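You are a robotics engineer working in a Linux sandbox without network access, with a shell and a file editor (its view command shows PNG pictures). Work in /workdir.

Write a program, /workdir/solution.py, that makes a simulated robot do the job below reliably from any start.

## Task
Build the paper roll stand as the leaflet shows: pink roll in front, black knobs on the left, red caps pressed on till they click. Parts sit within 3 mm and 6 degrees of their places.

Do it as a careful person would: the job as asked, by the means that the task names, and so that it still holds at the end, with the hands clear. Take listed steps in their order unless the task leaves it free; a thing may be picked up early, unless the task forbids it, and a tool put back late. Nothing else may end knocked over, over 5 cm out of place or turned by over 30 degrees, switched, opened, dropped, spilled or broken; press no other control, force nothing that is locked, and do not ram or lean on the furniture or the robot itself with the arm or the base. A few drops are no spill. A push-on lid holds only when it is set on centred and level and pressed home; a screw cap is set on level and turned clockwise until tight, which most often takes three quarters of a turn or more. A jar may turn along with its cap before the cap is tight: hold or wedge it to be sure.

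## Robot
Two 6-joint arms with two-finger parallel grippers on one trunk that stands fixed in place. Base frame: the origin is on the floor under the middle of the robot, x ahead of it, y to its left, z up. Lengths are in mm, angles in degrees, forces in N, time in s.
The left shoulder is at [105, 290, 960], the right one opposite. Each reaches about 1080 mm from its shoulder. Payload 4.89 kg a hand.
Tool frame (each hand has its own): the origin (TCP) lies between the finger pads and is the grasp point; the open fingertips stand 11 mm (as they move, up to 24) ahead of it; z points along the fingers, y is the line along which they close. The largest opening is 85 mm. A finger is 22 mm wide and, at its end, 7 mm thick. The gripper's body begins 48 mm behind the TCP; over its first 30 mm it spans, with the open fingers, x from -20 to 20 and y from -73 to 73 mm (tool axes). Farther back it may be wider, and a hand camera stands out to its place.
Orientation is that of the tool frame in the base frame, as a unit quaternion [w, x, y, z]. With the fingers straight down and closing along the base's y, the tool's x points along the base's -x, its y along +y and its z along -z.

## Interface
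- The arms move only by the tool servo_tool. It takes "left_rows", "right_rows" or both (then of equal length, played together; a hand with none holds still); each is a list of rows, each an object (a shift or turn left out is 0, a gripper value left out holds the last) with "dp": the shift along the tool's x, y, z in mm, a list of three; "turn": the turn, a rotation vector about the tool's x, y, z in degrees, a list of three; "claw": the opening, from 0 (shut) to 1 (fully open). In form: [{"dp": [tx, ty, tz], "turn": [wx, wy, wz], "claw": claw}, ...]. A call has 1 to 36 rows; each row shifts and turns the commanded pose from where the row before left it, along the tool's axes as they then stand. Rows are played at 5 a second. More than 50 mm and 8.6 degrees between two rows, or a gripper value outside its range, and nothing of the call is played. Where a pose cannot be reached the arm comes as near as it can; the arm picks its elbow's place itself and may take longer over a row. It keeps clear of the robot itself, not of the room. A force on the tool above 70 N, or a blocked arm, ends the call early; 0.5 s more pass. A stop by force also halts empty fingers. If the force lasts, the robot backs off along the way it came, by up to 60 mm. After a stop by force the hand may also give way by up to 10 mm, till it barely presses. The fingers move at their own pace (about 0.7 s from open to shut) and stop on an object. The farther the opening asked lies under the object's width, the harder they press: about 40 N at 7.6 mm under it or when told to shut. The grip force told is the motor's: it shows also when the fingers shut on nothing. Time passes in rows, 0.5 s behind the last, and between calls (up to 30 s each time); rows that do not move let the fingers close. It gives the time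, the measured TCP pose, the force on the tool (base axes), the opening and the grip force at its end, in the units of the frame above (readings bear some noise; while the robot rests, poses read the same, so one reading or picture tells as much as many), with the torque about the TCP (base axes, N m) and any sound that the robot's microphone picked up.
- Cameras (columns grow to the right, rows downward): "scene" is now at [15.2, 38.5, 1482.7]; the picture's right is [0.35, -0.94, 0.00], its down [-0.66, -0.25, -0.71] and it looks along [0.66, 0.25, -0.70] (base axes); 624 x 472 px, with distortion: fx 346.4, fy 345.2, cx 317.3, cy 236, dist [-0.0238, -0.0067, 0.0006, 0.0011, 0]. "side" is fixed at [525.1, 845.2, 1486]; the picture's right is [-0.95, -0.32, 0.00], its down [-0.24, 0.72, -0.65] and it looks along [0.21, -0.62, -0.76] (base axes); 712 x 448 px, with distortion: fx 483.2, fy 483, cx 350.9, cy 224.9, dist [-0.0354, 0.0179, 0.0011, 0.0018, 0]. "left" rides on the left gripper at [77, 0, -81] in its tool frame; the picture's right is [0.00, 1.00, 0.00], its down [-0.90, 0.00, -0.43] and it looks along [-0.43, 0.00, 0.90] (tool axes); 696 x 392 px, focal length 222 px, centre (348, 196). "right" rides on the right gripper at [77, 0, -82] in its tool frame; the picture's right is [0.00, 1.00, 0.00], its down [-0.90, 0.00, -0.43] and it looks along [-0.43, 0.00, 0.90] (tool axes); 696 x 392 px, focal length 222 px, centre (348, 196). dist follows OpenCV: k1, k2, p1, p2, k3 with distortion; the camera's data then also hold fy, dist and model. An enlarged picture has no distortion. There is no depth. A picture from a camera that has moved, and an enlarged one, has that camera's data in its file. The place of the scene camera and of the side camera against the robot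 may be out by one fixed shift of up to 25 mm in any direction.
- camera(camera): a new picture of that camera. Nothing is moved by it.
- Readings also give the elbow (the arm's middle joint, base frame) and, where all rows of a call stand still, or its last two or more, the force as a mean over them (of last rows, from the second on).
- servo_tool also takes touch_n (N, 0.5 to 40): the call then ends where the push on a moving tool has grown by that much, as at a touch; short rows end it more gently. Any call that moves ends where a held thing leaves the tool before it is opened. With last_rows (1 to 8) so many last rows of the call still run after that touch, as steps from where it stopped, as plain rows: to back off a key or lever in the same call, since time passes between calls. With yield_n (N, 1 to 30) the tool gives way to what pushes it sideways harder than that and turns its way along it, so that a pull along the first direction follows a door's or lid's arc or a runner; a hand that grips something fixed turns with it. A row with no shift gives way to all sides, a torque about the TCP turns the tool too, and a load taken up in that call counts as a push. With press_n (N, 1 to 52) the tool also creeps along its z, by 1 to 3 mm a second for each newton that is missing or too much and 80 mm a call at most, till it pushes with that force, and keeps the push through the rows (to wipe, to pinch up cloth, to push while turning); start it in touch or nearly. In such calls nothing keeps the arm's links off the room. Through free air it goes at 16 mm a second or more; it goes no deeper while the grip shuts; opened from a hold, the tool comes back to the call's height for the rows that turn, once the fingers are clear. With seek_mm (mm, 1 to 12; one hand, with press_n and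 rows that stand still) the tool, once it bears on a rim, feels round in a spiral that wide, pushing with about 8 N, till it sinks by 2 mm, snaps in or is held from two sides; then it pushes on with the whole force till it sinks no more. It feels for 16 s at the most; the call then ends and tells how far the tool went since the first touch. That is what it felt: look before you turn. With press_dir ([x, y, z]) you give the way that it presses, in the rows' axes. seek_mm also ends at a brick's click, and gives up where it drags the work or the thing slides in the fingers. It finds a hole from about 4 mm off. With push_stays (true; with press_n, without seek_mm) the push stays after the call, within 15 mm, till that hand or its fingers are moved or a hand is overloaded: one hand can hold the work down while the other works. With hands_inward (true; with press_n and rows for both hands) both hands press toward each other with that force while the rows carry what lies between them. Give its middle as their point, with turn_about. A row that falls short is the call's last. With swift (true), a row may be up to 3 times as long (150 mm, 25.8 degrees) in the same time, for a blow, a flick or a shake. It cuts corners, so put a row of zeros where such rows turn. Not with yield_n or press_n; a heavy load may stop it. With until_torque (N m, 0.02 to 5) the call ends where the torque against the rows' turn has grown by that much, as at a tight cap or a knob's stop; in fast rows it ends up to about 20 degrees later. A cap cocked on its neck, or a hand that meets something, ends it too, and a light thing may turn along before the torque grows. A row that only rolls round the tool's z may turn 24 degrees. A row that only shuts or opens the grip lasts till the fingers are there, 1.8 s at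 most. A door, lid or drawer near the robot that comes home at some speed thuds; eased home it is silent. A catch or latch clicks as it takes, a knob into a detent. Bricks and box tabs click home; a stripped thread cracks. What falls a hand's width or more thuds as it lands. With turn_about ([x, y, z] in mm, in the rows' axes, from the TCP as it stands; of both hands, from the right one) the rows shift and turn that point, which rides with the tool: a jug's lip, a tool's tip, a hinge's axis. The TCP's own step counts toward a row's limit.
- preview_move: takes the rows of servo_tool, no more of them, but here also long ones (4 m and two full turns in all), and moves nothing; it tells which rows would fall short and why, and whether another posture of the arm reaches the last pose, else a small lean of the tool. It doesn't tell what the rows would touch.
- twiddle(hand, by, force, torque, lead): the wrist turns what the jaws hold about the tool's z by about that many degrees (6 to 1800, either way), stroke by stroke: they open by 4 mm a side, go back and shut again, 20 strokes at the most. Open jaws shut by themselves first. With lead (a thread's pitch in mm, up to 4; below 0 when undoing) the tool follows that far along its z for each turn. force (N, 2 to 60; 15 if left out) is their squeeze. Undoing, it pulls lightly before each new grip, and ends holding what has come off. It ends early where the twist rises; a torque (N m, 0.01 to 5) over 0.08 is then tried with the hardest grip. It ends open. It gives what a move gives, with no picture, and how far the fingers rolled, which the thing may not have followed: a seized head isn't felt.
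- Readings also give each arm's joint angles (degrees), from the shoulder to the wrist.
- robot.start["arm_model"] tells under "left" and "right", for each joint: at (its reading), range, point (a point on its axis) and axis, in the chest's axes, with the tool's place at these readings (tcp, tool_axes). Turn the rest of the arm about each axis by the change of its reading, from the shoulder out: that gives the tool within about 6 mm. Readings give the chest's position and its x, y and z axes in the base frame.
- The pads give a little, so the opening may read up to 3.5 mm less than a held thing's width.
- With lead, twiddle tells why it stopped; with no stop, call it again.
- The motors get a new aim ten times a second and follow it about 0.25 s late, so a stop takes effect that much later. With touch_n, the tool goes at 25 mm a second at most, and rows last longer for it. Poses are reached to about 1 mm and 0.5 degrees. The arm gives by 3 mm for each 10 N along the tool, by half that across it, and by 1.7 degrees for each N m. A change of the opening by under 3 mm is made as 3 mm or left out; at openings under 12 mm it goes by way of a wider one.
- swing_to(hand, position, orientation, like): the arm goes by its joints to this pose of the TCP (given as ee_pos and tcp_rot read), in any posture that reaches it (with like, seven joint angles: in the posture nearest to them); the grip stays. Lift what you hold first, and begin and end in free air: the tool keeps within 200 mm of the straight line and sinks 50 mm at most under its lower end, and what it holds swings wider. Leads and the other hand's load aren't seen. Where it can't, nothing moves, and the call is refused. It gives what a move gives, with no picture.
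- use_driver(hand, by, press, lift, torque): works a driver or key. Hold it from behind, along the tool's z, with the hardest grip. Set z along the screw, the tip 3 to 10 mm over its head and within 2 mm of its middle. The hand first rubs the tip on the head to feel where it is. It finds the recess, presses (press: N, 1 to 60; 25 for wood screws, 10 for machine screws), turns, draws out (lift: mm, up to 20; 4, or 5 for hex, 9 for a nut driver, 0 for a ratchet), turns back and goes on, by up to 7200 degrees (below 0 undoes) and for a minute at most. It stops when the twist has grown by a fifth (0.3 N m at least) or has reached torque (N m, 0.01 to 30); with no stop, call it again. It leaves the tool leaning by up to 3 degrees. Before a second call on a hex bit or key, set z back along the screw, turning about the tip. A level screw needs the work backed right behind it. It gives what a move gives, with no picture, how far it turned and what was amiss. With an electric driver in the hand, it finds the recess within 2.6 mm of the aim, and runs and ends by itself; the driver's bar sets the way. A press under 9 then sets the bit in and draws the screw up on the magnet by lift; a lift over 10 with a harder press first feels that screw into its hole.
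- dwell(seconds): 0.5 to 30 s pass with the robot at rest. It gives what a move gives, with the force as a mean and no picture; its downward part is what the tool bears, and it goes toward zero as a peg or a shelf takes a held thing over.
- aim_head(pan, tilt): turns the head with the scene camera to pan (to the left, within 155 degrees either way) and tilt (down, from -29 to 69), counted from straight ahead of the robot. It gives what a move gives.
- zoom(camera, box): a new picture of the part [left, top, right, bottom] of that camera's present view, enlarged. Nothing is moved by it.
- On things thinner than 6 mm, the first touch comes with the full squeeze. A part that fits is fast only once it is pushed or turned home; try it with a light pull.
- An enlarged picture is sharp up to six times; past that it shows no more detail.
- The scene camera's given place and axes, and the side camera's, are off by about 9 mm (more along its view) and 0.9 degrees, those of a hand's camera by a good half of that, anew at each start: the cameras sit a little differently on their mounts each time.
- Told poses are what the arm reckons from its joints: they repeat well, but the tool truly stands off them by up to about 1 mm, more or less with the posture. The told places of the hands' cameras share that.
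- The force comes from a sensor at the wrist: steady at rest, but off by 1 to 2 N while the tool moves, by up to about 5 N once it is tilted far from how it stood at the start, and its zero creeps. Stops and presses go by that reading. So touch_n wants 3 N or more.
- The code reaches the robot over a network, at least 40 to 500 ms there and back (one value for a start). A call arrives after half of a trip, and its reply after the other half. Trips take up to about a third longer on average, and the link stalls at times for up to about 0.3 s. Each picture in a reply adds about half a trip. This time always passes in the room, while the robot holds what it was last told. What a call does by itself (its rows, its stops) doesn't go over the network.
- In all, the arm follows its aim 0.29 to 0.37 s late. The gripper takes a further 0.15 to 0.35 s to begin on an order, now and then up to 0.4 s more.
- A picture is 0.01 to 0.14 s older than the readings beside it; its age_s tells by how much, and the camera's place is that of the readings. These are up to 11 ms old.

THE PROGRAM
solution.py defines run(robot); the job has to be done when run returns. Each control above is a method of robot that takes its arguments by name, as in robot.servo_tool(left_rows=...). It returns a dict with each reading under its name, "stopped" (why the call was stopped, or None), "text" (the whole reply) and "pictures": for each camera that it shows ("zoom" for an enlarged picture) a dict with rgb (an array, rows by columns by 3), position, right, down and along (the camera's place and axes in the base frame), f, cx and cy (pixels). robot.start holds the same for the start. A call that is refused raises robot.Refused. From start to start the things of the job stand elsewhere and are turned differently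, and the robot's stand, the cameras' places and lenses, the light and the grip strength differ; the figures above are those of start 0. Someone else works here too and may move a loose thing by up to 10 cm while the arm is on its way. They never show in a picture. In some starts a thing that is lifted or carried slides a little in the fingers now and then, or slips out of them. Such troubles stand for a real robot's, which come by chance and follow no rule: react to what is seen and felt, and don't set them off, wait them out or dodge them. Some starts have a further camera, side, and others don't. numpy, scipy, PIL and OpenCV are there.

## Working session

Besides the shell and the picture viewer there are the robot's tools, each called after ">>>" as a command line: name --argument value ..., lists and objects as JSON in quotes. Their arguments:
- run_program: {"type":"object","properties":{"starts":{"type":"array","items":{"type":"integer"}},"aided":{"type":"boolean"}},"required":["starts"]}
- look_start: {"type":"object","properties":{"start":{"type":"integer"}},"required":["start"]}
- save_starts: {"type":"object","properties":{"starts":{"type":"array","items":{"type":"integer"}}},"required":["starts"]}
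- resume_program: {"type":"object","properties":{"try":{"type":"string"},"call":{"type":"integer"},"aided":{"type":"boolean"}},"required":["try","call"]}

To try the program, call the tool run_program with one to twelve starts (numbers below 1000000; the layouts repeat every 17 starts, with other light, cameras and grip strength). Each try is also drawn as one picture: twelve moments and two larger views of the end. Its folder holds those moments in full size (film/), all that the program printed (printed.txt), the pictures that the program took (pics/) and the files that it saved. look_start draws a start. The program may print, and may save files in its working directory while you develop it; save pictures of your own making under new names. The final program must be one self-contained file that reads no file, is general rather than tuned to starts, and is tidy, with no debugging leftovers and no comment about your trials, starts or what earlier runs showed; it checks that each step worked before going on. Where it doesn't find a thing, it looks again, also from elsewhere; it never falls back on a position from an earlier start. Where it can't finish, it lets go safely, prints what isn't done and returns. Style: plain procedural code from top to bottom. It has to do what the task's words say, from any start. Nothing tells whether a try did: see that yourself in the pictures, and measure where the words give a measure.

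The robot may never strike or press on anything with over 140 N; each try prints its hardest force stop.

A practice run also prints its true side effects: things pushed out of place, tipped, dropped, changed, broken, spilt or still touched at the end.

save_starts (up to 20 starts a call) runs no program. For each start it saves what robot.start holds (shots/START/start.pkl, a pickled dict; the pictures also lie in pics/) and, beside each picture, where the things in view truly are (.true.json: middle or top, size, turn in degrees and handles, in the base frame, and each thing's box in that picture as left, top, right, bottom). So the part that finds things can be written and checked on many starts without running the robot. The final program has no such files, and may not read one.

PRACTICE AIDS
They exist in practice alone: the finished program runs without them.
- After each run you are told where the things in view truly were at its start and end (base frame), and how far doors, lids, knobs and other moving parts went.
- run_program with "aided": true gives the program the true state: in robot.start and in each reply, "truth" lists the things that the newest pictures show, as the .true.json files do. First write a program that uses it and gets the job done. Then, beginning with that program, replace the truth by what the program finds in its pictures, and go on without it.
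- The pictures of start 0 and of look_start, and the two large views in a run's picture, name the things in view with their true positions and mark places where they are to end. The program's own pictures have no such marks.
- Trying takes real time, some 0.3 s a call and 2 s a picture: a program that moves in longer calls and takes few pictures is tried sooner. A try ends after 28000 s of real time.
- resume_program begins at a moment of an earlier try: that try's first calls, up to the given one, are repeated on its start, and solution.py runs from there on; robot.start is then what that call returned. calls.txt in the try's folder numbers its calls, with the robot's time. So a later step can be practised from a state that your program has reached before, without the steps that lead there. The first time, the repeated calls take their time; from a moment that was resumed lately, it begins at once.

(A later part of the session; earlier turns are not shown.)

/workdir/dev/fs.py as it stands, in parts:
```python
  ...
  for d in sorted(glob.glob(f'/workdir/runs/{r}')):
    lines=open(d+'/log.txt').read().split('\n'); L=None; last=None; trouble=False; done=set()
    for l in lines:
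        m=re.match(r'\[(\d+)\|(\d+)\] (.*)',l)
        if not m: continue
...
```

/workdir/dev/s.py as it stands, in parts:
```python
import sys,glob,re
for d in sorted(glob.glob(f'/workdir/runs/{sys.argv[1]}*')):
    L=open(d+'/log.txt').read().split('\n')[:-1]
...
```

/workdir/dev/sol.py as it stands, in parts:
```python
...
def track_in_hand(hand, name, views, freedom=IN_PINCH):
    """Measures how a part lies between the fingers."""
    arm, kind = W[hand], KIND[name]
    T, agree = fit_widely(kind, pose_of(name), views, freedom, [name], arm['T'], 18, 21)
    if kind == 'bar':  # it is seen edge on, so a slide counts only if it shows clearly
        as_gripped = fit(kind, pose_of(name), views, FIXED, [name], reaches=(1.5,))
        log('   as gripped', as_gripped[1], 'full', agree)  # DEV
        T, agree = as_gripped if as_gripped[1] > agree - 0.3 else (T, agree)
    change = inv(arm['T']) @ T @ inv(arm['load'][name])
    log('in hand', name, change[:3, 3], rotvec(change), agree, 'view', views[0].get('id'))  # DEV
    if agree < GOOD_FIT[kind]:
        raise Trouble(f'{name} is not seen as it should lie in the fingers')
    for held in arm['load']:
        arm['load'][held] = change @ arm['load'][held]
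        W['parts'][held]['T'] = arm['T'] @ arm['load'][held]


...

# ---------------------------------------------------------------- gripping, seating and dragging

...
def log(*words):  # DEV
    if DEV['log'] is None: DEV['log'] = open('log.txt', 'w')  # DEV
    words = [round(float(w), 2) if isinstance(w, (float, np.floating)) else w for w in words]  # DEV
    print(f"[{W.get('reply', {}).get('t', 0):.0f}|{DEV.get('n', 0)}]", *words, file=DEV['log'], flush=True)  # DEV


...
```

>>> run_program --starts '[112,113,114,115,116,117,118,119,120,121,128,130]'

```text
start 112: the program ran to its end; ended at 935 s after 330 calls; force stops 0; side effects: none; picture: runs/027_start112/film.png
truly, at the start (base frame, mm): roll stand base middle [903.0, 218.0, 752.0], turned -98.0 degrees; slotted side middle [849.0, 53.0, 787.0], turned -82.0 degrees; notched bar middle [692.0, 170.0, 751.0], turned -88.0 degrees; slotted side middle [788.0, -11.0, 787.0], turned -91.0 degrees; notched bar middle [749.0, 267.0, 751.0], turned -95.0 degrees; pink bag paper roll middle [908.0, 526.0, 775.0], turned -91.0 degrees; spindle middle [742.0, 511.0, 762.0], turned 4.0 degrees; brown bag paper roll middle [906.0, 451.0, 775.0], turned -91.0 degrees; spindle middle [790.0, 515.0, 762.0], turned -175.0 degrees; spindle cap middle [797.0, -122.0, 751.0], turned -68.0 degrees; spindle cap middle [932.0, -58.0, 751.0], turned -161.0 degrees; blue sleeve middle [717.0, -245.0, 774.0], turned -90.0 degrees; plain tube middle [717.0, -330.0, 787.0], turned -90.0 degrees; pink sleeve middle [805.0, -245.0, 774.0], turned -90.0 degrees; plain tube middle [805.0, -330.0, 787.0], turned -90.0 degrees; spindle rest middle [766.0, 513.0, 751.0], turned 4.0 degrees
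truly, at the end (base frame, mm): roll stand base middle [881.0, 236.0, 752.0], turned -95.0 degrees; slotted side middle [888.0, 319.0, 797.0], turned -95.0 degrees; notched bar middle [810.0, 241.0, 786.0], turned 85.0 degrees; slotted side middle [874.0, 153.0, 797.0], turned -95.0 degrees; notched bar middle [952.0, 230.0, 786.0], turned -95.0 degrees; pink bag paper roll middle [847.0, 236.0, 824.0], turned 175.0 degrees; spindle middle [848.0, 242.0, 826.0], turned -5.0 degrees; brown bag paper roll middle [906.0, 452.0, 775.0], turned -91.0 degrees; spindle middle [754.0, 7.0, 751.0], turned 32.0 degrees; spindle cap middle [797.0, -122.0, 751.0], turned -68.0 degrees; spindle cap middle [932.0, -58.0, 751.0], turned -161.0 degrees; paper roll stand leaflet middle [1189.0, 217.0, 873.0], turned -83.0 degrees; roll cradle middle [907.0, 489.0, 750.0], turned -91.0 degrees; spindle rest middle [766.0, 513.0, 751.0], turned 4.0 degrees; plain tube middle [717.0, -330.0, 787.0], turned -90.0 degrees
hang_roll: pink roll slipped (test)
hang_roll: the pink roll with spindle 1 is not where it was
hang_roll: the pink roll with spindle 1 is not where it was
hang_roll: the pink roll with spindle 2 is not where it was
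hang_roll: there is no room to thread the brown roll
hang_roll: there is no room to thread the brown roll
hang_roll: there is no room to thread the brown roll
hang_roll: there is no room to thread the brown roll
hang_roll: there is no room to thread the brown roll
hang_roll: there is no room to thread the brown roll
Not finished: there is no room to thread the brown roll.  Parts not built in: brown roll, spindle 1, cap 1, cap 2

start 113: the program ran to its end; ended at 1332 s after 489 calls; force stops 0; side effects: none; picture: runs/027_start113/film.png
truly, at the start (base frame, mm): roll stand base middle [763.0, -521.0, 752.0], turned -45.0 degrees; slotted side middle [590.0, -590.0, 787.0], turned -148.0 degrees; notched bar middle [544.0, -431.0, 751.0], turned -127.0 degrees; slotted side middle [511.0, -595.0, 787.0], turned -135.0 degrees; notched bar middle [652.0, -415.0, 751.0], turned -142.0 degrees; pink bag paper roll middle [968.0, -376.0, 775.0], turned -142.0 degrees; spindle middle [806.0, -206.0, 762.0], turned -53.0 degrees; brown bag paper roll middle [909.0, -422.0, 775.0], turned -142.0 degrees; spindle middle [836.0, -245.0, 762.0], turned 128.0 degrees; spindle cap middle [477.0, -629.0, 751.0], turned -135.0 degrees; spindle cap middle [510.0, -670.0, 751.0], turned 92.0 degrees; pink sleeve middle [361.0, -778.0, 774.0], turned -135.0 degrees; green sleeve middle [423.0, -840.0, 774.0], turned -135.0 degrees
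truly, at the end (base frame, mm): roll stand base middle [671.0, -472.0, 752.0], turned -110.0 degrees; slotted side middle [643.0, -550.0, 797.0], turned -110.0 degrees; notched bar middle [738.0, -496.0, 786.0], turned 70.0 degrees; slotted side middle [699.0, -394.0, 797.0], turned 70.0 degrees; notched bar middle [604.0, -447.0, 786.0], turned 70.0 degrees; pink bag paper roll middle [639.0, -463.0, 824.0], turned 160.0 degrees; spindle middle [640.0, -458.0, 826.0], turned -20.0 degrees; brown bag paper roll middle [678.0, -563.0, 870.0], turned -155.0 degrees; spindle middle [679.0, -554.0, 867.0], turned -177.0 degrees; spindle cap middle [428.0, -673.0, 751.0], turned -135.0 degrees; spindle cap middle [472.0, -733.0, 751.0], turned 93.0 degrees; green sleeve middle [423.0, -840.0, 774.0], turned -135.0 degrees; plain tube middle [363.0, -900.0, 787.0], turned -135.0 degrees; plain tube middle [301.0, -838.0, 787.0], turned -135.0 degrees; plain tube middle [238.0, -776.0, 787.0], turned -135.0 degrees; paper roll stand leaflet middle [966.0, -725.0, 873.0], turned -136.0 degrees
build_in: side 1 slipped (test)
build_in: side 1 is not where it was
build_in: bar 1 slipped (test)
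hang_roll: brown roll slipped out of the fingers
hang_roll: brown roll slipped (test)
hang_roll: the brown roll with spindle 1 is not where it was
hang_roll: the brown roll with spindle 1 is not where it was
hang_roll: the brown roll with spindle 1 is not where it was
hang_roll: the brown roll with spindle 1 is not where it was
Not finished: the brown roll with spindle 1 is not where it was.  Parts not built in: brown roll, spindle 1, cap 1, cap 2

start 114: the program ran to its end; ended at 1093 s after 537 calls; force stops 0; side effects: none; picture: runs/027_start114/film.png
truly, at the start (base frame, mm): roll stand base middle [863.0, 204.0, 752.0], turned -3.0 degrees; slotted side middle [769.0, 36.0, 787.0], turned -85.0 degrees; notched bar middle [653.0, 201.0, 751.0], turned -91.0 degrees; slotted side middle [723.0, -18.0, 787.0], turned -85.0 degrees; notched bar middle [698.0, 227.0, 751.0], turned -83.0 degrees; pink bag paper roll middle [861.0, 463.0, 775.0], turned -81.0 degrees; spindle middle [686.0, 493.0, 762.0], turned 0.0 degrees; brown bag paper roll middle [873.0, 389.0, 775.0], turned -81.0 degrees; spindle middle [734.0, 493.0, 762.0], turned -179.0 degrees; spindle cap middle [677.0, -86.0, 751.0], turned -100.0 degrees; spindle cap middle [898.0, -40.0, 751.0], turned -90.0 degrees; spindle rest middle [710.0, 493.0, 751.0], turned 0.0 degrees; blue sleeve middle [667.0, -245.0, 774.0], turned -90.0 degrees; pink sleeve middle [755.0, -245.0, 774.0], turned -90.0 degrees; roll cradle middle [867.0, 426.0, 750.0], turned -81.0 degrees; plain tube middle [667.0, -330.0, 787.0], turned -90.0 degrees
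truly, at the end (base frame, mm): roll stand base middle [863.0, 204.0, 752.0], turned -3.0 degrees; slotted side middle [780.0, 208.0, 797.0], turned 177.0 degrees; notched bar middle [697.0, 81.0, 751.0], turned -59.0 degrees; slotted side middle [946.0, 198.0, 797.0], turned 177.0 degrees; notched bar middle [867.0, 274.0, 786.0], turned -3.0 degrees; pink bag paper roll middle [861.0, 463.0, 775.0], turned -81.0 degrees; spindle middle [686.0, 493.0, 762.0], turned 0.0 degrees; brown bag paper roll middle [873.0, 389.0, 775.0], turned -81.0 degrees; spindle middle [734.0, 493.0, 762.0], turned -179.0 degrees; spindle cap middle [677.0, -86.0, 751.0], turned -100.0 degrees; spindle cap middle [898.0, -40.0, 751.0], turned -90.0 degrees; blue sleeve middle [667.0, -245.0, 774.0], turned -90.0 degrees; pink sleeve middle [755.0, -245.0, 774.0], turned -90.0 degrees; green sleeve middle [843.0, -245.0, 774.0], turned -90.0 degrees; plain tube middle [667.0, -330.0, 787.0], turned -90.0 degrees; roll cradle middle [867.0, 426.0, 750.0], turned -81.0 degrees
build_in: bar 2 slipped out of the fingers
build_in: bar 2 slipped (test)
build_in: bar 2 does not go into its place
build_in: bar 2 does not go into its place
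build_in: bar 2 does not go into its place
build_in: bar 2 slipped (test)
Not finished: bar 2 slipped (test).  Parts not built in: bar 2, pink roll, brown roll, spindle 1, spindle 2, cap 1, cap 2

start 115: the program ran to its end; ended at 827 s after 517 calls; force stops 0; side effects: none; picture: runs/027_start115/film.png
truly, at the start (base frame, mm): roll stand base middle [867.0, 220.0, 752.0], turned -93.0 degrees; slotted side middle [773.0, 51.0, 787.0], turned -84.0 degrees; notched bar middle [638.0, 193.0, 751.0], turned -82.0 degrees; slotted side middle [753.0, -1.0, 787.0], turned -94.0 degrees; notched bar middle [716.0, 228.0, 751.0], turned -86.0 degrees; pink bag paper roll middle [870.0, 472.0, 775.0], turned -93.0 degrees; spindle middle [689.0, 478.0, 762.0], turned -9.0 degrees; brown bag paper roll middle [867.0, 397.0, 775.0], turned -93.0 degrees; spindle middle [737.0, 470.0, 762.0], turned 172.0 degrees; spindle cap middle [634.0, -87.0, 751.0], turned -105.0 degrees; spindle cap middle [773.0, -73.0, 751.0], turned 26.0 degrees; blue sleeve middle [667.0, -245.0, 774.0], turned -90.0 degrees; pink sleeve middle [755.0, -245.0, 774.0], turned -90.0 degrees; spindle rest middle [713.0, 474.0, 751.0], turned -9.0 degrees; plain tube middle [667.0, -330.0, 787.0], turned -90.0 degrees; plain tube middle [755.0, -330.0, 787.0], turned -90.0 degrees
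truly, at the end (base frame, mm): roll stand base middle [867.0, 220.0, 752.0], turned -93.0 degrees; slotted side middle [872.0, 302.0, 797.0], turned -93.0 degrees; notched bar middle [638.0, 193.0, 751.0], turned -82.0 degrees; slotted side middle [863.0, 136.0, 797.0], turned -93.0 degrees; notched bar middle [939.0, 215.0, 786.0], turned -93.0 degrees; pink bag paper roll middle [870.0, 472.0, 775.0], turned -93.0 degrees; spindle middle [689.0, 478.0, 762.0], turned -9.0 degrees; brown bag paper roll middle [867.0, 397.0, 775.0], turned -93.0 degrees; spindle middle [737.0, 470.0, 762.0], turned 172.0 degrees; spindle cap middle [634.0, -87.0, 751.0], turned -105.0 degrees; spindle cap middle [773.0, -73.0, 751.0], turned 26.0 degrees; spindle rest middle [713.0, 474.0, 751.0], turned -9.0 degrees; roll cradle middle [869.0, 434.0, 750.0], turned -93.0 degrees; plain tube middle [667.0, -330.0, 787.0], turned -90.0 degrees; blue sleeve middle [667.0, -245.0, 774.0], turned -90.0 degrees; tube carrier middle [697.0, -520.0, 754.0], turned -90.0 degrees
build_in: bar 1 slipped (test)
build_in: bar 1 is not where it was
build_in: bar 1 is not where it was
build_in: bar 2 does not go into its place
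build_in: bar 2 does not go into its place
build_in: bar 2 does not go into its place
Not finished: bar 2 does not go into its place.  Parts not built in: bar 1, bar 2, pink roll, brown roll, spindle 1, spindle 2, cap 1, cap 2

start 116: the program ran to its end; ended at 850 s after 416 calls; force stops 0; side effects: none; picture: runs/027_start116/film.png
truly, at the start (base frame, mm): roll stand base middle [889.0, 197.0, 752.0], turned -88.0 degrees; slotted side middle [796.0, 35.0, 787.0], turned -90.0 degrees; notched bar middle [697.0, 188.0, 751.0], turned -90.0 degrees; slotted side middle [824.0, -13.0, 787.0], turned -89.0 degrees; notched bar middle [742.0, 173.0, 751.0], turned -94.0 degrees; pink bag paper roll middle [893.0, 490.0, 775.0], turned -63.0 degrees; spindle middle [723.0, 491.0, 762.0], turned -2.0 degrees; brown bag paper roll middle [927.0, 423.0, 775.0], turned -63.0 degrees; spindle middle [771.0, 489.0, 762.0], turned 179.0 degrees; spindle cap middle [700.0, -31.0, 751.0], turned -113.0 degrees; spindle cap middle [885.0, -93.0, 751.0], turned 99.0 degrees; blue sleeve middle [717.0, -245.0, 774.0], turned -90.0 degrees; spindle rest middle [747.0, 490.0, 751.0], turned -2.0 degrees; plain tube middle [717.0, -330.0, 787.0], turned -90.0 degrees; pink sleeve middle [805.0, -245.0, 774.0], turned -90.0 degrees; plain tube middle [805.0, -330.0, 787.0], turned -90.0 degrees
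truly, at the end (base frame, mm): roll stand base middle [889.0, 197.0, 752.0], turned -88.0 degrees; slotted side middle [887.0, 279.0, 797.0], turned -88.0 degrees; notched bar middle [819.0, 194.0, 786.0], turned -88.0 degrees; slotted side middle [893.0, 114.0, 797.0], turned -88.0 degrees; notched bar middle [961.0, 200.0, 786.0], turned 92.0 degrees; pink bag paper roll middle [856.0, 196.0, 824.0], turned -178.0 degrees; spindle middle [856.0, 200.0, 826.0], turned 2.0 degrees; brown bag paper roll middle [923.0, 198.0, 824.0], turned -178.0 degrees; spindle middle [923.0, 201.0, 826.0], turned -178.0 degrees; spindle cap middle [860.0, 90.0, 826.0], turned -178.0 degrees; spindle cap middle [927.0, 91.0, 826.0], turned 2.0 degrees; green sleeve middle [893.0, -245.0, 774.0], turned -90.0 degrees; paper roll stand leaflet middle [1194.0, 293.0, 873.0], turned -84.0 degrees; pink sleeve middle [805.0, -245.0, 774.0], turned -90.0 degrees; blue sleeve middle [717.0, -245.0, 774.0], turned -90.0 degrees; roll cradle middle [913.0, 457.0, 750.0], turned -68.0 degrees
build_in: the grip missed
build_in: bar 2 is not where it was
hang_roll: brown roll slipped (test)
hang_roll: brown roll slipped (test)
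hang_roll: brown roll slipped (test)
The stand is built.

start 117: the program ran to its end; ended at 257 s after 115 calls; force stops 0; side effects: none; picture: runs/027_start117/film.png
truly, at the start (base frame, mm): roll stand base middle [821.0, 201.0, 752.0], turned -93.0 degrees; slotted side middle [750.0, 47.0, 787.0], turned -94.0 degrees; notched bar middle [648.0, 220.0, 751.0], turned -91.0 degrees; slotted side middle [755.0, -14.0, 787.0], turned -90.0 degrees; notched bar middle [692.0, 220.0, 751.0], turned -90.0 degrees; pink bag paper roll middle [827.0, 478.0, 775.0], turned -91.0 degrees; spindle middle [665.0, 462.0, 762.0], turned -4.0 degrees; brown bag paper roll middle [825.0, 403.0, 775.0], turned -91.0 degrees; spindle middle [713.0, 459.0, 762.0], turned 177.0 degrees; spindle cap middle [740.0, -82.0, 751.0], turned -16.0 degrees; spindle cap middle [910.0, -44.0, 751.0], turned -157.0 degrees; blue sleeve middle [667.0, -245.0, 774.0], turned -90.0 degrees; spindle rest middle [689.0, 461.0, 751.0], turned -4.0 degrees; pink sleeve middle [755.0, -245.0, 774.0], turned -90.0 degrees; plain tube middle [667.0, -330.0, 787.0], turned -90.0 degrees; plain tube middle [755.0, -330.0, 787.0], turned -90.0 degrees
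truly, at the end (base frame, mm): roll stand base middle [821.0, 201.0, 752.0], turned -93.0 degrees; slotted side middle [826.0, 284.0, 797.0], turned -93.0 degrees; notched bar middle [711.0, 211.0, 751.0], turned -92.0 degrees; slotted side middle [817.0, 118.0, 797.0], turned -93.0 degrees; notched bar middle [893.0, 197.0, 786.0], turned -93.0 degrees; pink bag paper roll middle [827.0, 478.0, 775.0], turned -91.0 degrees; spindle middle [665.0, 462.0, 762.0], turned -4.0 degrees; brown bag paper roll middle [825.0, 403.0, 775.0], turned -91.0 degrees; spindle middle [713.0, 459.0, 762.0], turned 177.0 degrees; spindle cap middle [740.0, -82.0, 751.0], turned -16.0 degrees; spindle cap middle [910.0, -44.0, 751.0], turned -157.0 degrees; spindle rest middle [689.0, 461.0, 751.0], turned -4.0 degrees; roll cradle middle [826.0, 441.0, 750.0], turned -91.0 degrees; plain tube middle [667.0, -330.0, 787.0], turned -90.0 degrees; blue sleeve middle [667.0, -245.0, 774.0], turned -90.0 degrees; tube carrier middle [697.0, -520.0, 754.0], turned -90.0 degrees
build_in: bar 2 slipped (test)
build_in: neither hand can take bar 2 where it is to go
build_in: neither hand can take bar 2 where it is to go
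build_in: neither hand can take bar 2 where it is to go
build_in: neither hand can take bar 2 where it is to go
build_in: neither hand can take bar 2 where it is to go
Not finished: neither hand can take bar 2 where it is to go.  Parts not built in: bar 2, pink roll, brown roll, spindle 1, spindle 2, cap 1, cap 2

start 118: the program ran to its end; ended at 358 s after 181 calls; force stops 0; side effects: none; picture: runs/027_start118/film.png
truly, at the start (base frame, mm): roll stand base middle [748.0, -498.0, 752.0], turned -133.0 degrees; slotted side middle [612.0, -614.0, 787.0], turned -128.0 degrees; notched bar middle [624.0, -335.0, 751.0], turned -137.0 degrees; slotted side middle [525.0, -622.0, 787.0], turned -134.0 degrees; notched bar middle [603.0, -457.0, 751.0], turned -133.0 degrees; pink bag paper roll middle [1011.0, -367.0, 775.0], turned -148.0 degrees; spindle middle [871.0, -195.0, 762.0], turned -29.0 degrees; brown bag paper roll middle [947.0, -407.0, 775.0], turned -148.0 degrees; spindle middle [913.0, -218.0, 762.0], turned 152.0 degrees; spindle cap middle [462.0, -725.0, 751.0], turned -101.0 degrees; spindle cap middle [547.0, -754.0, 751.0], turned -139.0 degrees; blue sleeve middle [298.0, -716.0, 774.0], turned -135.0 degrees; pink sleeve middle [361.0, -778.0, 774.0], turned -135.0 degrees; plain tube middle [238.0, -776.0, 787.0], turned -135.0 degrees; green sleeve middle [423.0, -840.0, 774.0], turned -135.0 degrees; plain tube middle [301.0, -838.0, 787.0], turned -135.0 degrees
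truly, at the end (base frame, mm): roll stand base middle [748.0, -498.0, 752.0], turned -133.0 degrees; slotted side middle [805.0, -437.0, 797.0], turned -133.0 degrees; notched bar middle [675.0, -418.0, 751.0], turned -133.0 degrees; slotted side middle [692.0, -559.0, 797.0], turned -133.0 degrees; notched bar middle [800.0, -546.0, 786.0], turned -133.0 degrees; pink bag paper roll middle [1011.0, -367.0, 775.0], turned -148.0 degrees; spindle middle [871.0, -195.0, 762.0], turned -29.0 degrees; brown bag paper roll middle [947.0, -407.0, 775.0], turned -148.0 degrees; spindle middle [913.0, -218.0, 762.0], turned 152.0 degrees; spindle cap middle [462.0, -725.0, 751.0], turned -101.0 degrees; spindle cap middle [547.0, -754.0, 751.0], turned -139.0 degrees; spindle rest middle [892.0, -207.0, 751.0], turned -29.0 degrees; roll cradle middle [979.0, -387.0, 750.0], turned -148.0 degrees
build_in: side 1 slipped (test)
build_in: bar 2 slipped (test)
build_in: neither hand can take bar 2 where it is to go
build_in: neither hand can take bar 2 where it is to go
build_in: neither hand can take bar 2 where it is to go
build_in: neither hand can take bar 2 where it is to go
build_in: neither hand can take bar 2 where it is to go
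Not finished: neither hand can take bar 2 where it is to go.  Parts not built in: bar 2, pink roll, brown roll, spindle 1, spindle 2, cap 1, cap 2

start 119: the program ran to its end; ended at 721 s after 230 calls; force stops 0; side effects: rolls spindle0 on the floor; picture: runs/027_start119/film.png
truly, at the start (base frame, mm): roll stand base middle [820.0, 215.0, 752.0], turned -91.0 degrees; slotted side middle [798.0, 38.0, 787.0], turned -98.0 degrees; notched bar middle [661.0, 184.0, 751.0], turned -91.0 degrees; slotted side middle [732.0, -10.0, 787.0], turned -90.0 degrees; notched bar middle [692.0, 220.0, 751.0], turned -90.0 degrees; pink bag paper roll middle [880.0, 499.0, 775.0], turned -114.0 degrees; spindle middle [652.0, 503.0, 762.0], turned 9.0 degrees; brown bag paper roll middle [849.0, 431.0, 775.0], turned -114.0 degrees; spindle middle [699.0, 511.0, 762.0], turned -170.0 degrees; spindle cap middle [680.0, -65.0, 751.0], turned -75.0 degrees; spindle cap middle [860.0, -48.0, 751.0], turned 64.0 degrees; blue sleeve middle [667.0, -245.0, 774.0], turned -90.0 degrees; spindle rest middle [675.0, 507.0, 751.0], turned 10.0 degrees; pink sleeve middle [755.0, -245.0, 774.0], turned -90.0 degrees; plain tube middle [667.0, -330.0, 787.0], turned -90.0 degrees; plain tube middle [755.0, -330.0, 787.0], turned -90.0 degrees
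truly, at the end (base frame, mm): roll stand base middle [820.0, 215.0, 752.0], turned -91.0 degrees; slotted side middle [821.0, 298.0, 797.0], turned -91.0 degrees; notched bar middle [749.0, 216.0, 786.0], turned -91.0 degrees; slotted side middle [819.0, 132.0, 797.0], turned -91.0 degrees; notched bar middle [891.0, 213.0, 786.0], turned -91.0 degrees; pink bag paper roll middle [822.0, 38.0, 766.0], turned -91.0 degrees; spindle middle [133.0, 376.0, 11.0], turned -107.0 degrees; brown bag paper roll middle [849.0, 431.0, 775.0], turned -114.0 degrees; spindle middle [699.0, 511.0, 762.0], turned -170.0 degrees; spindle cap middle [680.0, -65.0, 751.0], turned -75.0 degrees; spindle cap middle [860.0, -48.0, 751.0], turned 64.0 degrees; paper roll stand leaflet middle [1077.0, 161.0, 873.0], turned -96.0 degrees; green sleeve middle [843.0, -245.0, 774.0], turned -90.0 degrees; pink sleeve middle [755.0, -245.0, 774.0], turned -90.0 degrees; plain tube middle [667.0, -330.0, 787.0], turned -90.0 degrees; blue sleeve middle [667.0, -245.0, 774.0], turned -90.0 degrees
build_in: side 1 slipped (test)
hang_roll: spindle 1 slipped (test)
hang_roll: spindle 1 is not where it was
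hang_roll: spindle 1 is not where it was
hang_roll: spindle 1 is not where it was
hang_roll: spindle 1 is not where it was
hang_roll: the pink roll with spindle 1 is not where it was
Not finished: the pink roll with spindle 1 is not where it was.  Parts not built in: pink roll, brown roll, spindle 1, spindle 2, cap 1, cap 2

start 120: the program ran to its end; ended at 868 s after 383 calls; force stops 0; side effects: none; picture: runs/027_start120/film.png
truly, at the start (base frame, mm): roll stand base middle [821.0, 226.0, 752.0], turned -91.0 degrees; slotted side middle [716.0, 40.0, 787.0], turned -98.0 degrees; notched bar middle [650.0, 198.0, 751.0], turned -87.0 degrees; slotted side middle [732.0, -10.0, 787.0], turned -90.0 degrees; notched bar middle [692.0, 220.0, 751.0], turned -90.0 degrees; pink bag paper roll middle [858.0, 483.0, 775.0], turned -105.0 degrees; spindle middle [660.0, 500.0, 762.0], turned 4.0 degrees; brown bag paper roll middle [839.0, 411.0, 775.0], turned -105.0 degrees; spindle middle [708.0, 504.0, 762.0], turned -175.0 degrees; spindle cap middle [734.0, -107.0, 751.0], turned 2.0 degrees; spindle cap middle [857.0, 56.0, 751.0], turned 162.0 degrees; spindle rest middle [684.0, 502.0, 751.0], turned 4.0 degrees; blue sleeve middle [667.0, -245.0, 774.0], turned -90.0 degrees; pink sleeve middle [755.0, -245.0, 774.0], turned -90.0 degrees; roll cradle middle [849.0, 447.0, 750.0], turned -105.0 degrees; plain tube middle [667.0, -330.0, 787.0], turned -90.0 degrees
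truly, at the end (base frame, mm): roll stand base middle [821.0, 226.0, 752.0], turned -91.0 degrees; slotted side middle [822.0, 309.0, 797.0], turned -90.0 degrees; notched bar middle [750.0, 226.0, 786.0], turned -91.0 degrees; slotted side middle [820.0, 142.0, 797.0], turned -91.0 degrees; notched bar middle [892.0, 225.0, 786.0], turned -91.0 degrees; pink bag paper roll middle [787.0, 226.0, 824.0], turned -1.0 degrees; spindle middle [787.0, 230.0, 826.0], turned 179.0 degrees; brown bag paper roll middle [855.0, 224.0, 824.0], turned -1.0 degrees; spindle middle [855.0, 229.0, 826.0], turned 179.0 degrees; spindle cap middle [786.0, 120.0, 826.0], turned -1.0 degrees; spindle cap middle [854.0, 119.0, 826.0], turned -1.0 degrees; paper roll stand leaflet middle [1135.0, 146.0, 873.0], turned -102.0 degrees; green sleeve middle [843.0, -245.0, 774.0], turned -90.0 degrees; roll cradle middle [845.0, 453.0, 750.0], turned -109.0 degrees; plain tube middle [667.0, -330.0, 787.0], turned -90.0 degrees; pink sleeve middle [755.0, -245.0, 774.0], turned -90.0 degrees
hang_roll: pink roll slipped (test)
hang_roll: pink roll slipped (test)
hang_roll: brown roll slipped (test)
The stand is built.

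start 121: the program ran to its end; ended at 1226 s after 518 calls; force stops 0; side effects: none; picture: runs/027_start121/film.png
truly, at the start (base frame, mm): roll stand base middle [911.0, 187.0, 752.0], turned 0.0 degrees; slotted side middle [832.0, 25.0, 787.0], turned -90.0 degrees; notched bar middle [681.0, 123.0, 751.0], turned -92.0 degrees; slotted side middle [782.0, -10.0, 787.0], turned -90.0 degrees; notched bar middle [735.0, 189.0, 751.0], turned -97.0 degrees; pink bag paper roll middle [902.0, 508.0, 775.0], turned -97.0 degrees; spindle middle [735.0, 453.0, 762.0], turned -1.0 degrees; brown bag paper roll middle [893.0, 434.0, 775.0], turned -97.0 degrees; spindle middle [783.0, 452.0, 762.0], turned 180.0 degrees; spindle cap middle [712.0, -85.0, 751.0], turned 149.0 degrees; spindle cap middle [872.0, -76.0, 751.0], turned 67.0 degrees; spindle rest middle [759.0, 452.0, 751.0], turned -1.0 degrees; roll cradle middle [897.0, 471.0, 750.0], turned -97.0 degrees; blue sleeve middle [717.0, -245.0, 774.0], turned -90.0 degrees; plain tube middle [717.0, -330.0, 787.0], turned -90.0 degrees; pink sleeve middle [805.0, -245.0, 774.0], turned -90.0 degrees
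truly, at the end (base frame, mm): roll stand base middle [836.0, 178.0, 752.0], turned -74.0 degrees; slotted side middle [813.0, 258.0, 797.0], turned 106.0 degrees; notched bar middle [768.0, 159.0, 786.0], turned 106.0 degrees; slotted side middle [859.0, 98.0, 797.0], turned 106.0 degrees; notched bar middle [904.0, 197.0, 786.0], turned 106.0 degrees; pink bag paper roll middle [803.0, 170.0, 824.0], turned -164.0 degrees; spindle middle [802.0, 173.0, 826.0], turned -164.0 degrees; brown bag paper roll middle [869.0, 186.0, 824.0], turned -164.0 degrees; spindle middle [867.0, 192.0, 826.0], turned 16.0 degrees; spindle cap middle [833.0, 67.0, 826.0], turned 16.0 degrees; spindle cap middle [897.0, 86.0, 826.0], turned 16.0 degrees; paper roll stand leaflet middle [1177.0, 161.0, 873.0], turned -98.0 degrees; green sleeve middle [893.0, -245.0, 774.0], turned -90.0 degrees; pink sleeve middle [805.0, -245.0, 774.0], turned -90.0 degrees; blue sleeve middle [717.0, -245.0, 774.0], turned -90.0 degrees; plain tube middle [717.0, -330.0, 787.0], turned -90.0 degrees
build_in: side 1 slipped out of the fingers
build_in: bar 1 slipped (test)
hang_roll: spindle 1 slipped (test)
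press_cap: cap 1 is not where it was
The stand is built.

start 128: the program ran to its end; ended at 389 s after 176 calls; force stops 0; side effects: none; picture: runs/027_start128/film.png
truly, at the start (base frame, mm): roll stand base middle [699.0, -476.0, 752.0], turned -134.0 degrees; slotted side middle [555.0, -552.0, 787.0], turned -138.0 degrees; notched bar middle [648.0, -252.0, 751.0], turned -127.0 degrees; slotted side middle [548.0, -645.0, 787.0], turned -152.0 degrees; notched bar middle [626.0, -353.0, 751.0], turned -141.0 degrees; pink bag paper roll middle [935.0, -337.0, 775.0], turned -123.0 degrees; spindle middle [848.0, -153.0, 762.0], turned -38.0 degrees; brown bag paper roll middle [894.0, -400.0, 775.0], turned -123.0 degrees; spindle middle [886.0, -183.0, 762.0], turned 143.0 degrees; spindle cap middle [367.0, -630.0, 751.0], turned 12.0 degrees; spindle cap middle [483.0, -713.0, 751.0], turned -29.0 degrees; blue sleeve middle [263.0, -680.0, 774.0], turned -135.0 degrees; pink sleeve middle [325.0, -742.0, 774.0], turned -135.0 degrees; plain tube middle [203.0, -740.0, 787.0], turned -135.0 degrees; green sleeve middle [387.0, -805.0, 774.0], turned -135.0 degrees; plain tube middle [265.0, -803.0, 787.0], turned -135.0 degrees
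truly, at the end (base frame, mm): roll stand base middle [699.0, -476.0, 752.0], turned -134.0 degrees; slotted side middle [757.0, -416.0, 797.0], turned -134.0 degrees; notched bar middle [751.0, -525.0, 786.0], turned -134.0 degrees; slotted side middle [641.0, -535.0, 797.0], turned -134.0 degrees; notched bar middle [775.0, -657.0, 746.0], turned -140.0 degrees; pink bag paper roll middle [935.0, -337.0, 775.0], turned -123.0 degrees; spindle middle [848.0, -153.0, 762.0], turned -38.0 degrees; brown bag paper roll middle [894.0, -400.0, 775.0], turned -123.0 degrees; spindle middle [886.0, -183.0, 762.0], turned 143.0 degrees; spindle cap middle [367.0, -630.0, 751.0], turned 12.0 degrees; spindle cap middle [483.0, -713.0, 751.0], turned -29.0 degrees; roll cradle middle [914.0, -369.0, 750.0], turned -123.0 degrees; paper roll stand leaflet middle [846.0, -758.0, 873.0], turned -135.0 degrees; spindle rest middle [867.0, -168.0, 751.0], turned -37.0 degrees
build_in: side 2 slipped out of the fingers
build_in: bar 1 slipped (test)
build_in: bar 1 slipped (test)
build_in: bar 1 slipped out of the fingers
build_in: bar 2 slipped (test)
build_in: bar 1 cannot be turned over
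build_in: bar 1 cannot be turned over
build_in: bar 1 cannot be turned over
build_in: bar 1 cannot be turned over
build_in: bar 1 cannot be turned over
build_in: bar 1 cannot be turned over
Not finished: bar 1 cannot be turned over.  Parts not built in: bar 1, pink roll, brown roll, spindle 1, spindle 2, cap 1, cap 2

start 130: the program ran to its end; ended at 676 s after 229 calls; force stops 2, the hardest at 126 N; side effects: rolls bar1 on the floor; picture: runs/027_start130/film.png
truly, at the start (base frame, mm): roll stand base middle [763.0, -521.0, 752.0], turned -45.0 degrees; slotted side middle [590.0, -590.0, 787.0], turned -148.0 degrees; notched bar middle [544.0, -431.0, 751.0], turned -127.0 degrees; slotted side middle [511.0, -595.0, 787.0], turned -135.0 degrees; notched bar middle [652.0, -415.0, 751.0], turned -142.0 degrees; pink bag paper roll middle [968.0, -376.0, 775.0], turned -142.0 degrees; spindle middle [806.0, -206.0, 762.0], turned -53.0 degrees; brown bag paper roll middle [909.0, -422.0, 775.0], turned -142.0 degrees; spindle middle [836.0, -245.0, 762.0], turned 128.0 degrees; spindle cap middle [477.0, -629.0, 751.0], turned -135.0 degrees; spindle cap middle [510.0, -670.0, 751.0], turned 92.0 degrees; pink sleeve middle [361.0, -778.0, 774.0], turned -135.0 degrees; blue sleeve middle [298.0, -716.0, 774.0], turned -135.0 degrees; green sleeve middle [423.0, -840.0, 774.0], turned -135.0 degrees; plain tube middle [301.0, -838.0, 787.0], turned -135.0 degrees; plain tube middle [238.0, -776.0, 787.0], turned -135.0 degrees
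truly, at the end (base frame, mm): roll stand base middle [763.0, -521.0, 752.0], turned -45.0 degrees; slotted side middle [705.0, -462.0, 797.0], turned 135.0 degrees; notched bar middle [814.0, -471.0, 786.0], turned 135.0 degrees; slotted side middle [822.0, -580.0, 797.0], turned -45.0 degrees; notched bar middle [618.0, 397.0, 6.0], turned 70.0 degrees; pink bag paper roll middle [968.0, -376.0, 775.0], turned -142.0 degrees; spindle middle [806.0, -206.0, 762.0], turned -53.0 degrees; brown bag paper roll middle [909.0, -422.0, 775.0], turned -142.0 degrees; spindle middle [836.0, -245.0, 762.0], turned 128.0 degrees; spindle cap middle [477.0, -629.0, 751.0], turned -135.0 degrees; spindle cap middle [510.0, -670.0, 751.0], turned 92.0 degrees; pink mini bag middle [890.0, 421.0, 780.0], turned -45.0 degrees; green mini bag middle [954.0, 357.0, 780.0], turned -39.0 degrees; pink price tag middle [880.0, 311.0, 756.0], turned -45.0 degrees
build_in: side 1 slipped (test)
build_in: bar 1 slipped (test)
build_in: bar 1 slipped (test)
build_in: bar 1 is not where it was
build_in: bar 1 is not where it was
build_in: the left hand was stopped on its way
build_in: the left hand was stopped on its way
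Not finished: the left hand was stopped on its way.  Parts not built in: bar 1, pink roll, brown roll, spindle 1, spindle 2, cap 1, cap 2
```

```bash
cd /workdir; cat > dev/l.py <<'E'
"""python dev/l.py run from to : compact log"""
import sys,glob,re
d=glob.glob(f'/workdir/runs/{sys.argv[1]}')[0]; a,b=(int(x) for x in (sys.argv[2:]+['0','99999'][len(sys.argv)-2:])[:2])
prev=None
for l in open(d+'/log.txt'):
    m=re.match(r'\[(\d+)\|(\d+)\] (.*)',l)
    if not m or not a<=int(m[1])<=b: continue
    s=re.sub(r' +',' ',m[3]); s=re.sub(r'(\d+\.\d)\d+',r'\1',s) if not s.startswith(('search','track','in hand','stand','knob')) else re.sub(r'(\d\d+)\.\d*',r'\1',s)
    s=s.replace('[ ','[').replace(' ]',']')
    if s.startswith('grip') and ' 0 none' in s or s==prev or s.startswith((' as gripped','lifted',' dragging')): continue
    if s.startswith('stand') and float(s.split()[-3] if 'view' in s else 0)>0.6: s='stand ok v'+s.split()[-1]
    if s.startswith('search'): s=' '.join(s.split()[:14])
    s=s.replace('stopped in row','stop').replace('the force on the tool changed by as much as was asked','touch').replace("{'touch_n': ","{")
    prev=re.sub(r' +',' ',m[3]) if False else s
    print(m[1],s[:150])
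E
python dev/l.py 027_start130 130 2000 | tail -75
```

```text
288 seat bar 2 0 [0.1 0.4 1.0] [-0.1 0. 0.6]
294 stand ok v29
301 stand ok v30
301 track bar 2 [-0.01 -0. 0.1] [0. 0.06 -0.] 0.84 view 29
301 misfits {'bar 2': 0.2}
301 grip bar 1 128 none
301 grip bar 1 2422 7.5 [-61.1 0. 30.3] z [0.2 0.1 -0.9] room 1.6 6.0
312 track bar 1 [0.07 -0.55 0.] [0. 0. 0.13] 0.87 view 31
318  right {6} [604. -453.3 770.3] F [-0.3 0.5 0.9] w 17.8 
320 closed 11.9 F [-0.2 0.6 1.2] 32.3
324 in hand bar 1 [-0.61 -0. 2.24] [-0. 0.08 -0.] 0.94 view 32
329  right {4} [520.3 -480.4 770.5] F [0.2 0.5 0.7] w 11.9 stop 5 (right hand): touch
335 track bar 1 [-0.69 -0.62 0.] [0. -0. 0.32] 0.99 view 33
335 grip bar 1 128 0.4 [0. 0. 28.8] z [0. -0. -1.] room 6.5 8
340 track bar 1 [-1.16 -0.28 0.] [-0. 0. -0.03] 0.98 view 34
345  right {6} [563.5 -437.2 766.3] F [-0.1 1. -0.6] w 23.1 
347 closed 11.9 F [-0.3 1. -0.5] 31.8
356 TEST DROP ['bar 1'] [702.9 -563.4 896.4]
356 TROUBLE bar 1 slipped (test)
360 stand ok v35
366 search bar 1 [679 -548 768] up [-0. 1. -0.01] [0.75 0.64 0.6 0.6
366 grip bar 1 41 4.1 [45. 19.5 11.] z [0. 0.0 -1.] room 1.4 1.4
366 grip bar 1 21 6.0 [-95. 19.5 11.] z [0. 0.0 -1.] room 6.5 6.5
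366 grip bar 1 20 4.1 [45. 19.5 11.] z [0. 0.0 -1.] room 1.4 1.4
366 grip bar 1 21 6.0 [-95. 19.5 11.] z [0. 0.0 -1.] room 6.5 6.5
366 grip bar 1 370 34.2 [-95. 19.5 11.] z [0. 0.0 -1.] room 6.5 8
394 track bar 1 [-0.18 0. 0.23] [0. -0.04 0.] 0.89 view 39
399  right {6} [586.9 -525.8 787.9] F [0.3 0.4 -0.3] w 32.9 
401 closed 22.0 F [-0.2 0.3 -0.4] 29.2
412 in hand bar 1 [-0. -0. 0.] [-0. 0. -0.] 0.74 view 40
420  left {6} [743.4 -67.7 987.8] F [-3.5 2.9 0.1] w 45.1 
423 closed 11.9 F [-4.6 1.6 1.5] 30.3
443 in hand bar 1 [-0. 0. -0.] [0. 0. 0.] 0.73 view 41
454  right {6} [780.7 -177.1 997.7] F [3.9 1.1 3.1] w 45.1 
456 closed 11.9 F [3.1 0.7 3.] 29.8
470  right {} [662.5 -324.7 859.3] F [3.8 0.2 0.] w 27.6 heard: thud, thud, thud
470 TEST DROP ['bar 1'] [662.5 -324.7 859.3]
470 TROUBLE bar 1 slipped (test)
479 stand ok v42
486 track spindle 1 [-0.23 -0.39 0.] [0. 0. 0.47] 0.7 view 43
486 track spindle 2 [-0.99 -0.15 0.] [0. 0. 0.26] 0.7 view 43
486 search bar 1 []
497 search bar 1 [763 251 853] up [-0.4 -0.02 -0.91] [0.34 0.34 0.33 0.31
519 search bar 1 [817 481 794] up [0.38 -0.25 0.89] [0.41 0.4 0.4 0.38
519 grip bar 1 126 0.6 [0. 0. 28.8] z [-0.2 -0.3 -0.8] room 8 8
519 grip bar 1 10 17.1 [66.2 0. 30.9] z [-0.2 0.3 -0.9] room 8 7.5
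559 track bar 1 [11 -11 -7.88] [0.71 -0.48 1.67] 0.29 view 49
559 TROUBLE bar 1 is not where it was
567 stand ok v50
577 search bar 1 [901 569 737] up [0. 0. 1.] [0.45 0.44 0.43 0.43
577 grip bar 1 12 17.3 [-66.2 0. 30.9] z [-0.1 0.6 -0.7] room 7.5 7.5
598 track bar 1 [-12 10 0.] [0. 0. -1.87] 0.25 view 53
598 TROUBLE bar 1 is not where it was
612 stand ok v54
622 search bar 1 [964 462 809] up [0.42 0.66 -0.63] [0.42 0.42 0.41 0.41
622 grip bar 1 30 2.5 [61.1 21.0 11.] z [0.1 -0.6 -0.7] room 8 8
622 grip bar 1 8 5.1 [-38.9 21.6 11.] z [0.3 -0.5 -0.7] room 8 8
622 grip bar 1 156 16.7 [-51.9 21.6 11.] z [0.3 -0.5 -0.7] room 8 8
645  left {} [962.9 492.8 868.9] F [-2.3 1.2 0.9] w 60.5 stops so far: 1, the hardest at 124 N | stop 18 (left hand): the force on the tool passed its lim
645 TROUBLE the left hand was stopped on its way
647  left {} [962.9 492.8 869.1] F [-2.1 2.1 0.4] w 68.2 stops so far: 1, the hardest at 124 N
649  left {} [962.8 492.9 908.1] F [-1.7 1.8 0.] w 68.2 stops so far: 1, the hardest at 124 N
654  left {} [460. 421. 1101.1] F [0.2 -0.4 0.3] w 85.0 stops so far: 1, the hardest at 124 N
657  right {} [777.8 -522.5 947.7] F [0.2 0.3 -0.7] w 85.0 stops so far: 1, the hardest at 124 N
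657 stand ok v57
657 grip bar 1 30 2.5 [61.1 21.0 11.] z [0.1 -0.6 -0.7] room 8 8
657 grip bar 1 8 5.1 [-38.9 21.6 11.] z [0.3 -0.5 -0.7] room 8 8
657 grip bar 1 156 16.7 [-51.9 21.6 11.] z [0.3 -0.5 -0.7] room 8 8
664  left {} [460.2 421. 1101.] F [0.1 -0.3 0.1] w 85.0 stops so far: 1, the hardest at 124 N
668  right {} [459.3 -419.5 1099.] F [0. 0. -0.9] w 85.0 stops so far: 1, the hardest at 124 N
668 grip bar 1 156 16.7 [-51.9 21.6 11.] z [0.3 -0.5 -0.7] room 8 8
672  left {} [966.6 493.6 871.2] F [-1.7 1.7 1.1] w 60.5 stops so far: 2, the hardest at 126 N | stop 18 (left hand): the force on the tool passed its lim
672 TROUBLE the left hand was stopped on its way
674  left {} [966.4 493.7 871.1] F [-1.9 2. 0.5] w 68.2 stops so far: 2, the hardest at 126 N
676  left {} [966.2 493.6 907.9] F [-1.9 1.7 -0.1] w 68.2 stops so far: 2, the hardest at 126 N
```

```bash
cd /workdir; python dev/l.py 027_start115 95 400 | grep -v "^[0-9]* grip" | head -70
```

```text
95 stand ok v13
95 track side 1 [0.08 0.13 0.03] [0.02 -0.12 -0.13] 0.82 view 12
95 misfits {'side 1': 0.2}
100 track side 2 [0.11 0.3 0.] [0. 0. -0.03] 0.85 view 14
104  left {6} [752.7 -3.5 827.5] F [-0.3 0.1 -0.1] w 31.2 
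106 closed 20.0 F [-0.1 0.1 -0.2] 33.5
111 stand ok v15
111 in hand side 2 [0.26 -0. 0.04] [0. 0.05 -0.] 0.77 view 15
115  left {5} [862.3 135.4 837.4] F [-0.5 -0.3 1.3] w 20.0 stop 8 (left hand): touch
115 seat side 2 0 [0.2 0.4 0.1] [-0.5 -0.3 1.3]
122 stand ok v16
125 stand ok v17
125 track side 2 [-0.12 -0.02 0.06] [-0.06 0.12 0.07] 0.79 view 16
125 misfits {'side 2': 0.2}
132 track bar 1 [0.26 -0.18 0.] [0. 0. 0.13] 0.95 view 18
136  left {6} [717.4 226.7 767.7] F [-0.2 -0.2 0.3] w 22.4 
138 closed 12.0 F [-0.3 -0.1 0.4] 35.6
146 stand ok v19
146 in hand bar 1 [-0. 0. -0.] [0. -0. -0.] 0.82 view 19
148 TEST DROP ['bar 1'] [937.6 213.4 826.4]
148 TROUBLE bar 1 slipped (test)
159 stand ok v20
163 search bar 1 [938 216 775] up [-0. 0.04 1.] [0.84 0.84 0.84 0.82
171 track bar 1 [2.83 0.6 -0.02] [0. -0.01 -0.15] 0.85 view 23
171 TROUBLE bar 1 is not where it was
180 stand ok v24
184 search bar 1 [935 215 772] up [-0.03 0.74 0.67] [0.83 0.82 0.8 0.8
212 track bar 1 [-11 10 -12] [0.08 -2.14 -1.92] 0.49 view 28
212 TROUBLE bar 1 is not where it was
222 stand ok v29
226 search bar 1 [959 195 745] up [0. 1. 0.] [0.65 0.59]
231 track bar 2 [0.05 -0.4 0.] [0. 0. 0.08] 0.96 view 32
236  left {6} [638.9 191.9 767.9] F [0.4 0.1 0.3] w 22.4 
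238 closed 12.0 F [0.4 -0.1 0.6] 35.9
247 stand ok v33
247 in hand bar 2 [-0. -0. -0.] [-0. 0. 0.] 0.92 view 33
250  left {5} [938.8 214.5 825.1] F [-0.5 0. 0.] w 12.0 stop 4 (left hand): touch
250 seat bar 2 0 [0.3 -0.7 22.1] [-0.5 0. 0.]
253  left {6} [938.3 212.6 829.5] F [0.3 -0.1 -1.8] w 12.0 
254  left {5} [938.6 212.3 824.9] F [0.4 -0.4 0.4] w 12.0 stop 4 (left hand): touch
254 seat bar 2 2 [-1.8 -0.6 21.9] [0.4 -0.4 0.4]
257  left {6} [938.8 216.9 828.5] F [0. -0.5 -1.7] w 12.0 
258  left {5} [938.5 216.7 824.9] F [0.3 -0.7 0.4] w 12.0 stop 4 (left hand): touch
258 seat bar 2 -2 [2.4 -0.5 21.9] [0.3 -0.7 0.4]
261  left {6} [938.6 210.1 829.2] F [-0.1 -0.6 -1.5] w 12.0 
263  left {5} [938.3 209.6 825.] F [-0.5 -0.8 0.1] w 12.0 stop 4 (left hand): touch
263 seat bar 2 4 [-4.5 -0.6 22.0] [-0.5 -0.8 0.1]
265  left {6} [937.6 218.6 829.] F [0.1 0.1 -1.2] w 12.0 
267  left {5} [937.5 218.4 824.8] F [-0.1 -1.3 0.] w 12.0 stop 4 (left hand): touch
267 seat bar 2 -4 [4.1 0.6 21.8] [-0.1 -1.3 0.]
270  left {6} [938.2 207.8 829.] F [0.2 -0.3 -1.2] w 12.0 
271  left {5} [938.4 207.9 825.] F [0.9 -0.1 -0.1] w 12.0 stop 5 (left hand): touch
271 seat bar 2 6 [-6.2 -0.8 22.0] [0.9 -0.1 -0.1]
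274  left {6} [937.8 220.5 828.8] F [0.4 -0.3 -1.4] w 12.0 
276  left {5} [938. 220.8 825.] F [-0.2 -0.4 0.4] w 12.0 stop 4 (left hand): touch
276 seat bar 2 -6 [6.5 0.4 22.0] [-0.2 -0.4 0.4]
279 stand ok v34
279 in hand bar 2 [0. -0. -0.] [0. -0. -0.] 0.94 view 34
282  left {5} [937.6 214. 824.8] F [0.2 -0.3 0.8] w 12.0 stop 4 (left hand): touch
282 seat bar 2 0 [-0.2 0.1 21.7] [0.2 -0.3 0.8]
284  left {6} [937.2 212.4 828.4] F [0.1 -0.4 -1.7] w 12.0 
286  left {5} [937.7 212.2 825.1] F [0.4 -0.7 0.5] w 12.0 stop 4 (left hand): touch
286 seat bar 2 2 [-2.0 -0.0 22.0] [0.4 -0.7 0.5]
288  left {6} [937.7 216.1 828.8] F [0. -0.5 -1.4] w 12.0 
290  left {5} [938.3 216.3 825.] F [0. 0. -0.2] w 12.0 stop 4 (left hand): touch
290 seat bar 2 -2 [2.0 -0.1 21.9] [0. 0. -0.2]
292  left {6} [937.7 210.8 829.] F [0.1 0. -1.5] w 12.0 
294  left {5} [937.5 210.7 825.] F [1.1 -0.2 0.4] w 12.0 stop 4 (left hand): touch
294 seat bar 2 4 [-3.5 0.1 21.9] [1.1 -0.2 0.4]
297  left {6} [937.8 218.1 828.6] F [0. -0.3 -1.6] w 12.0 
```

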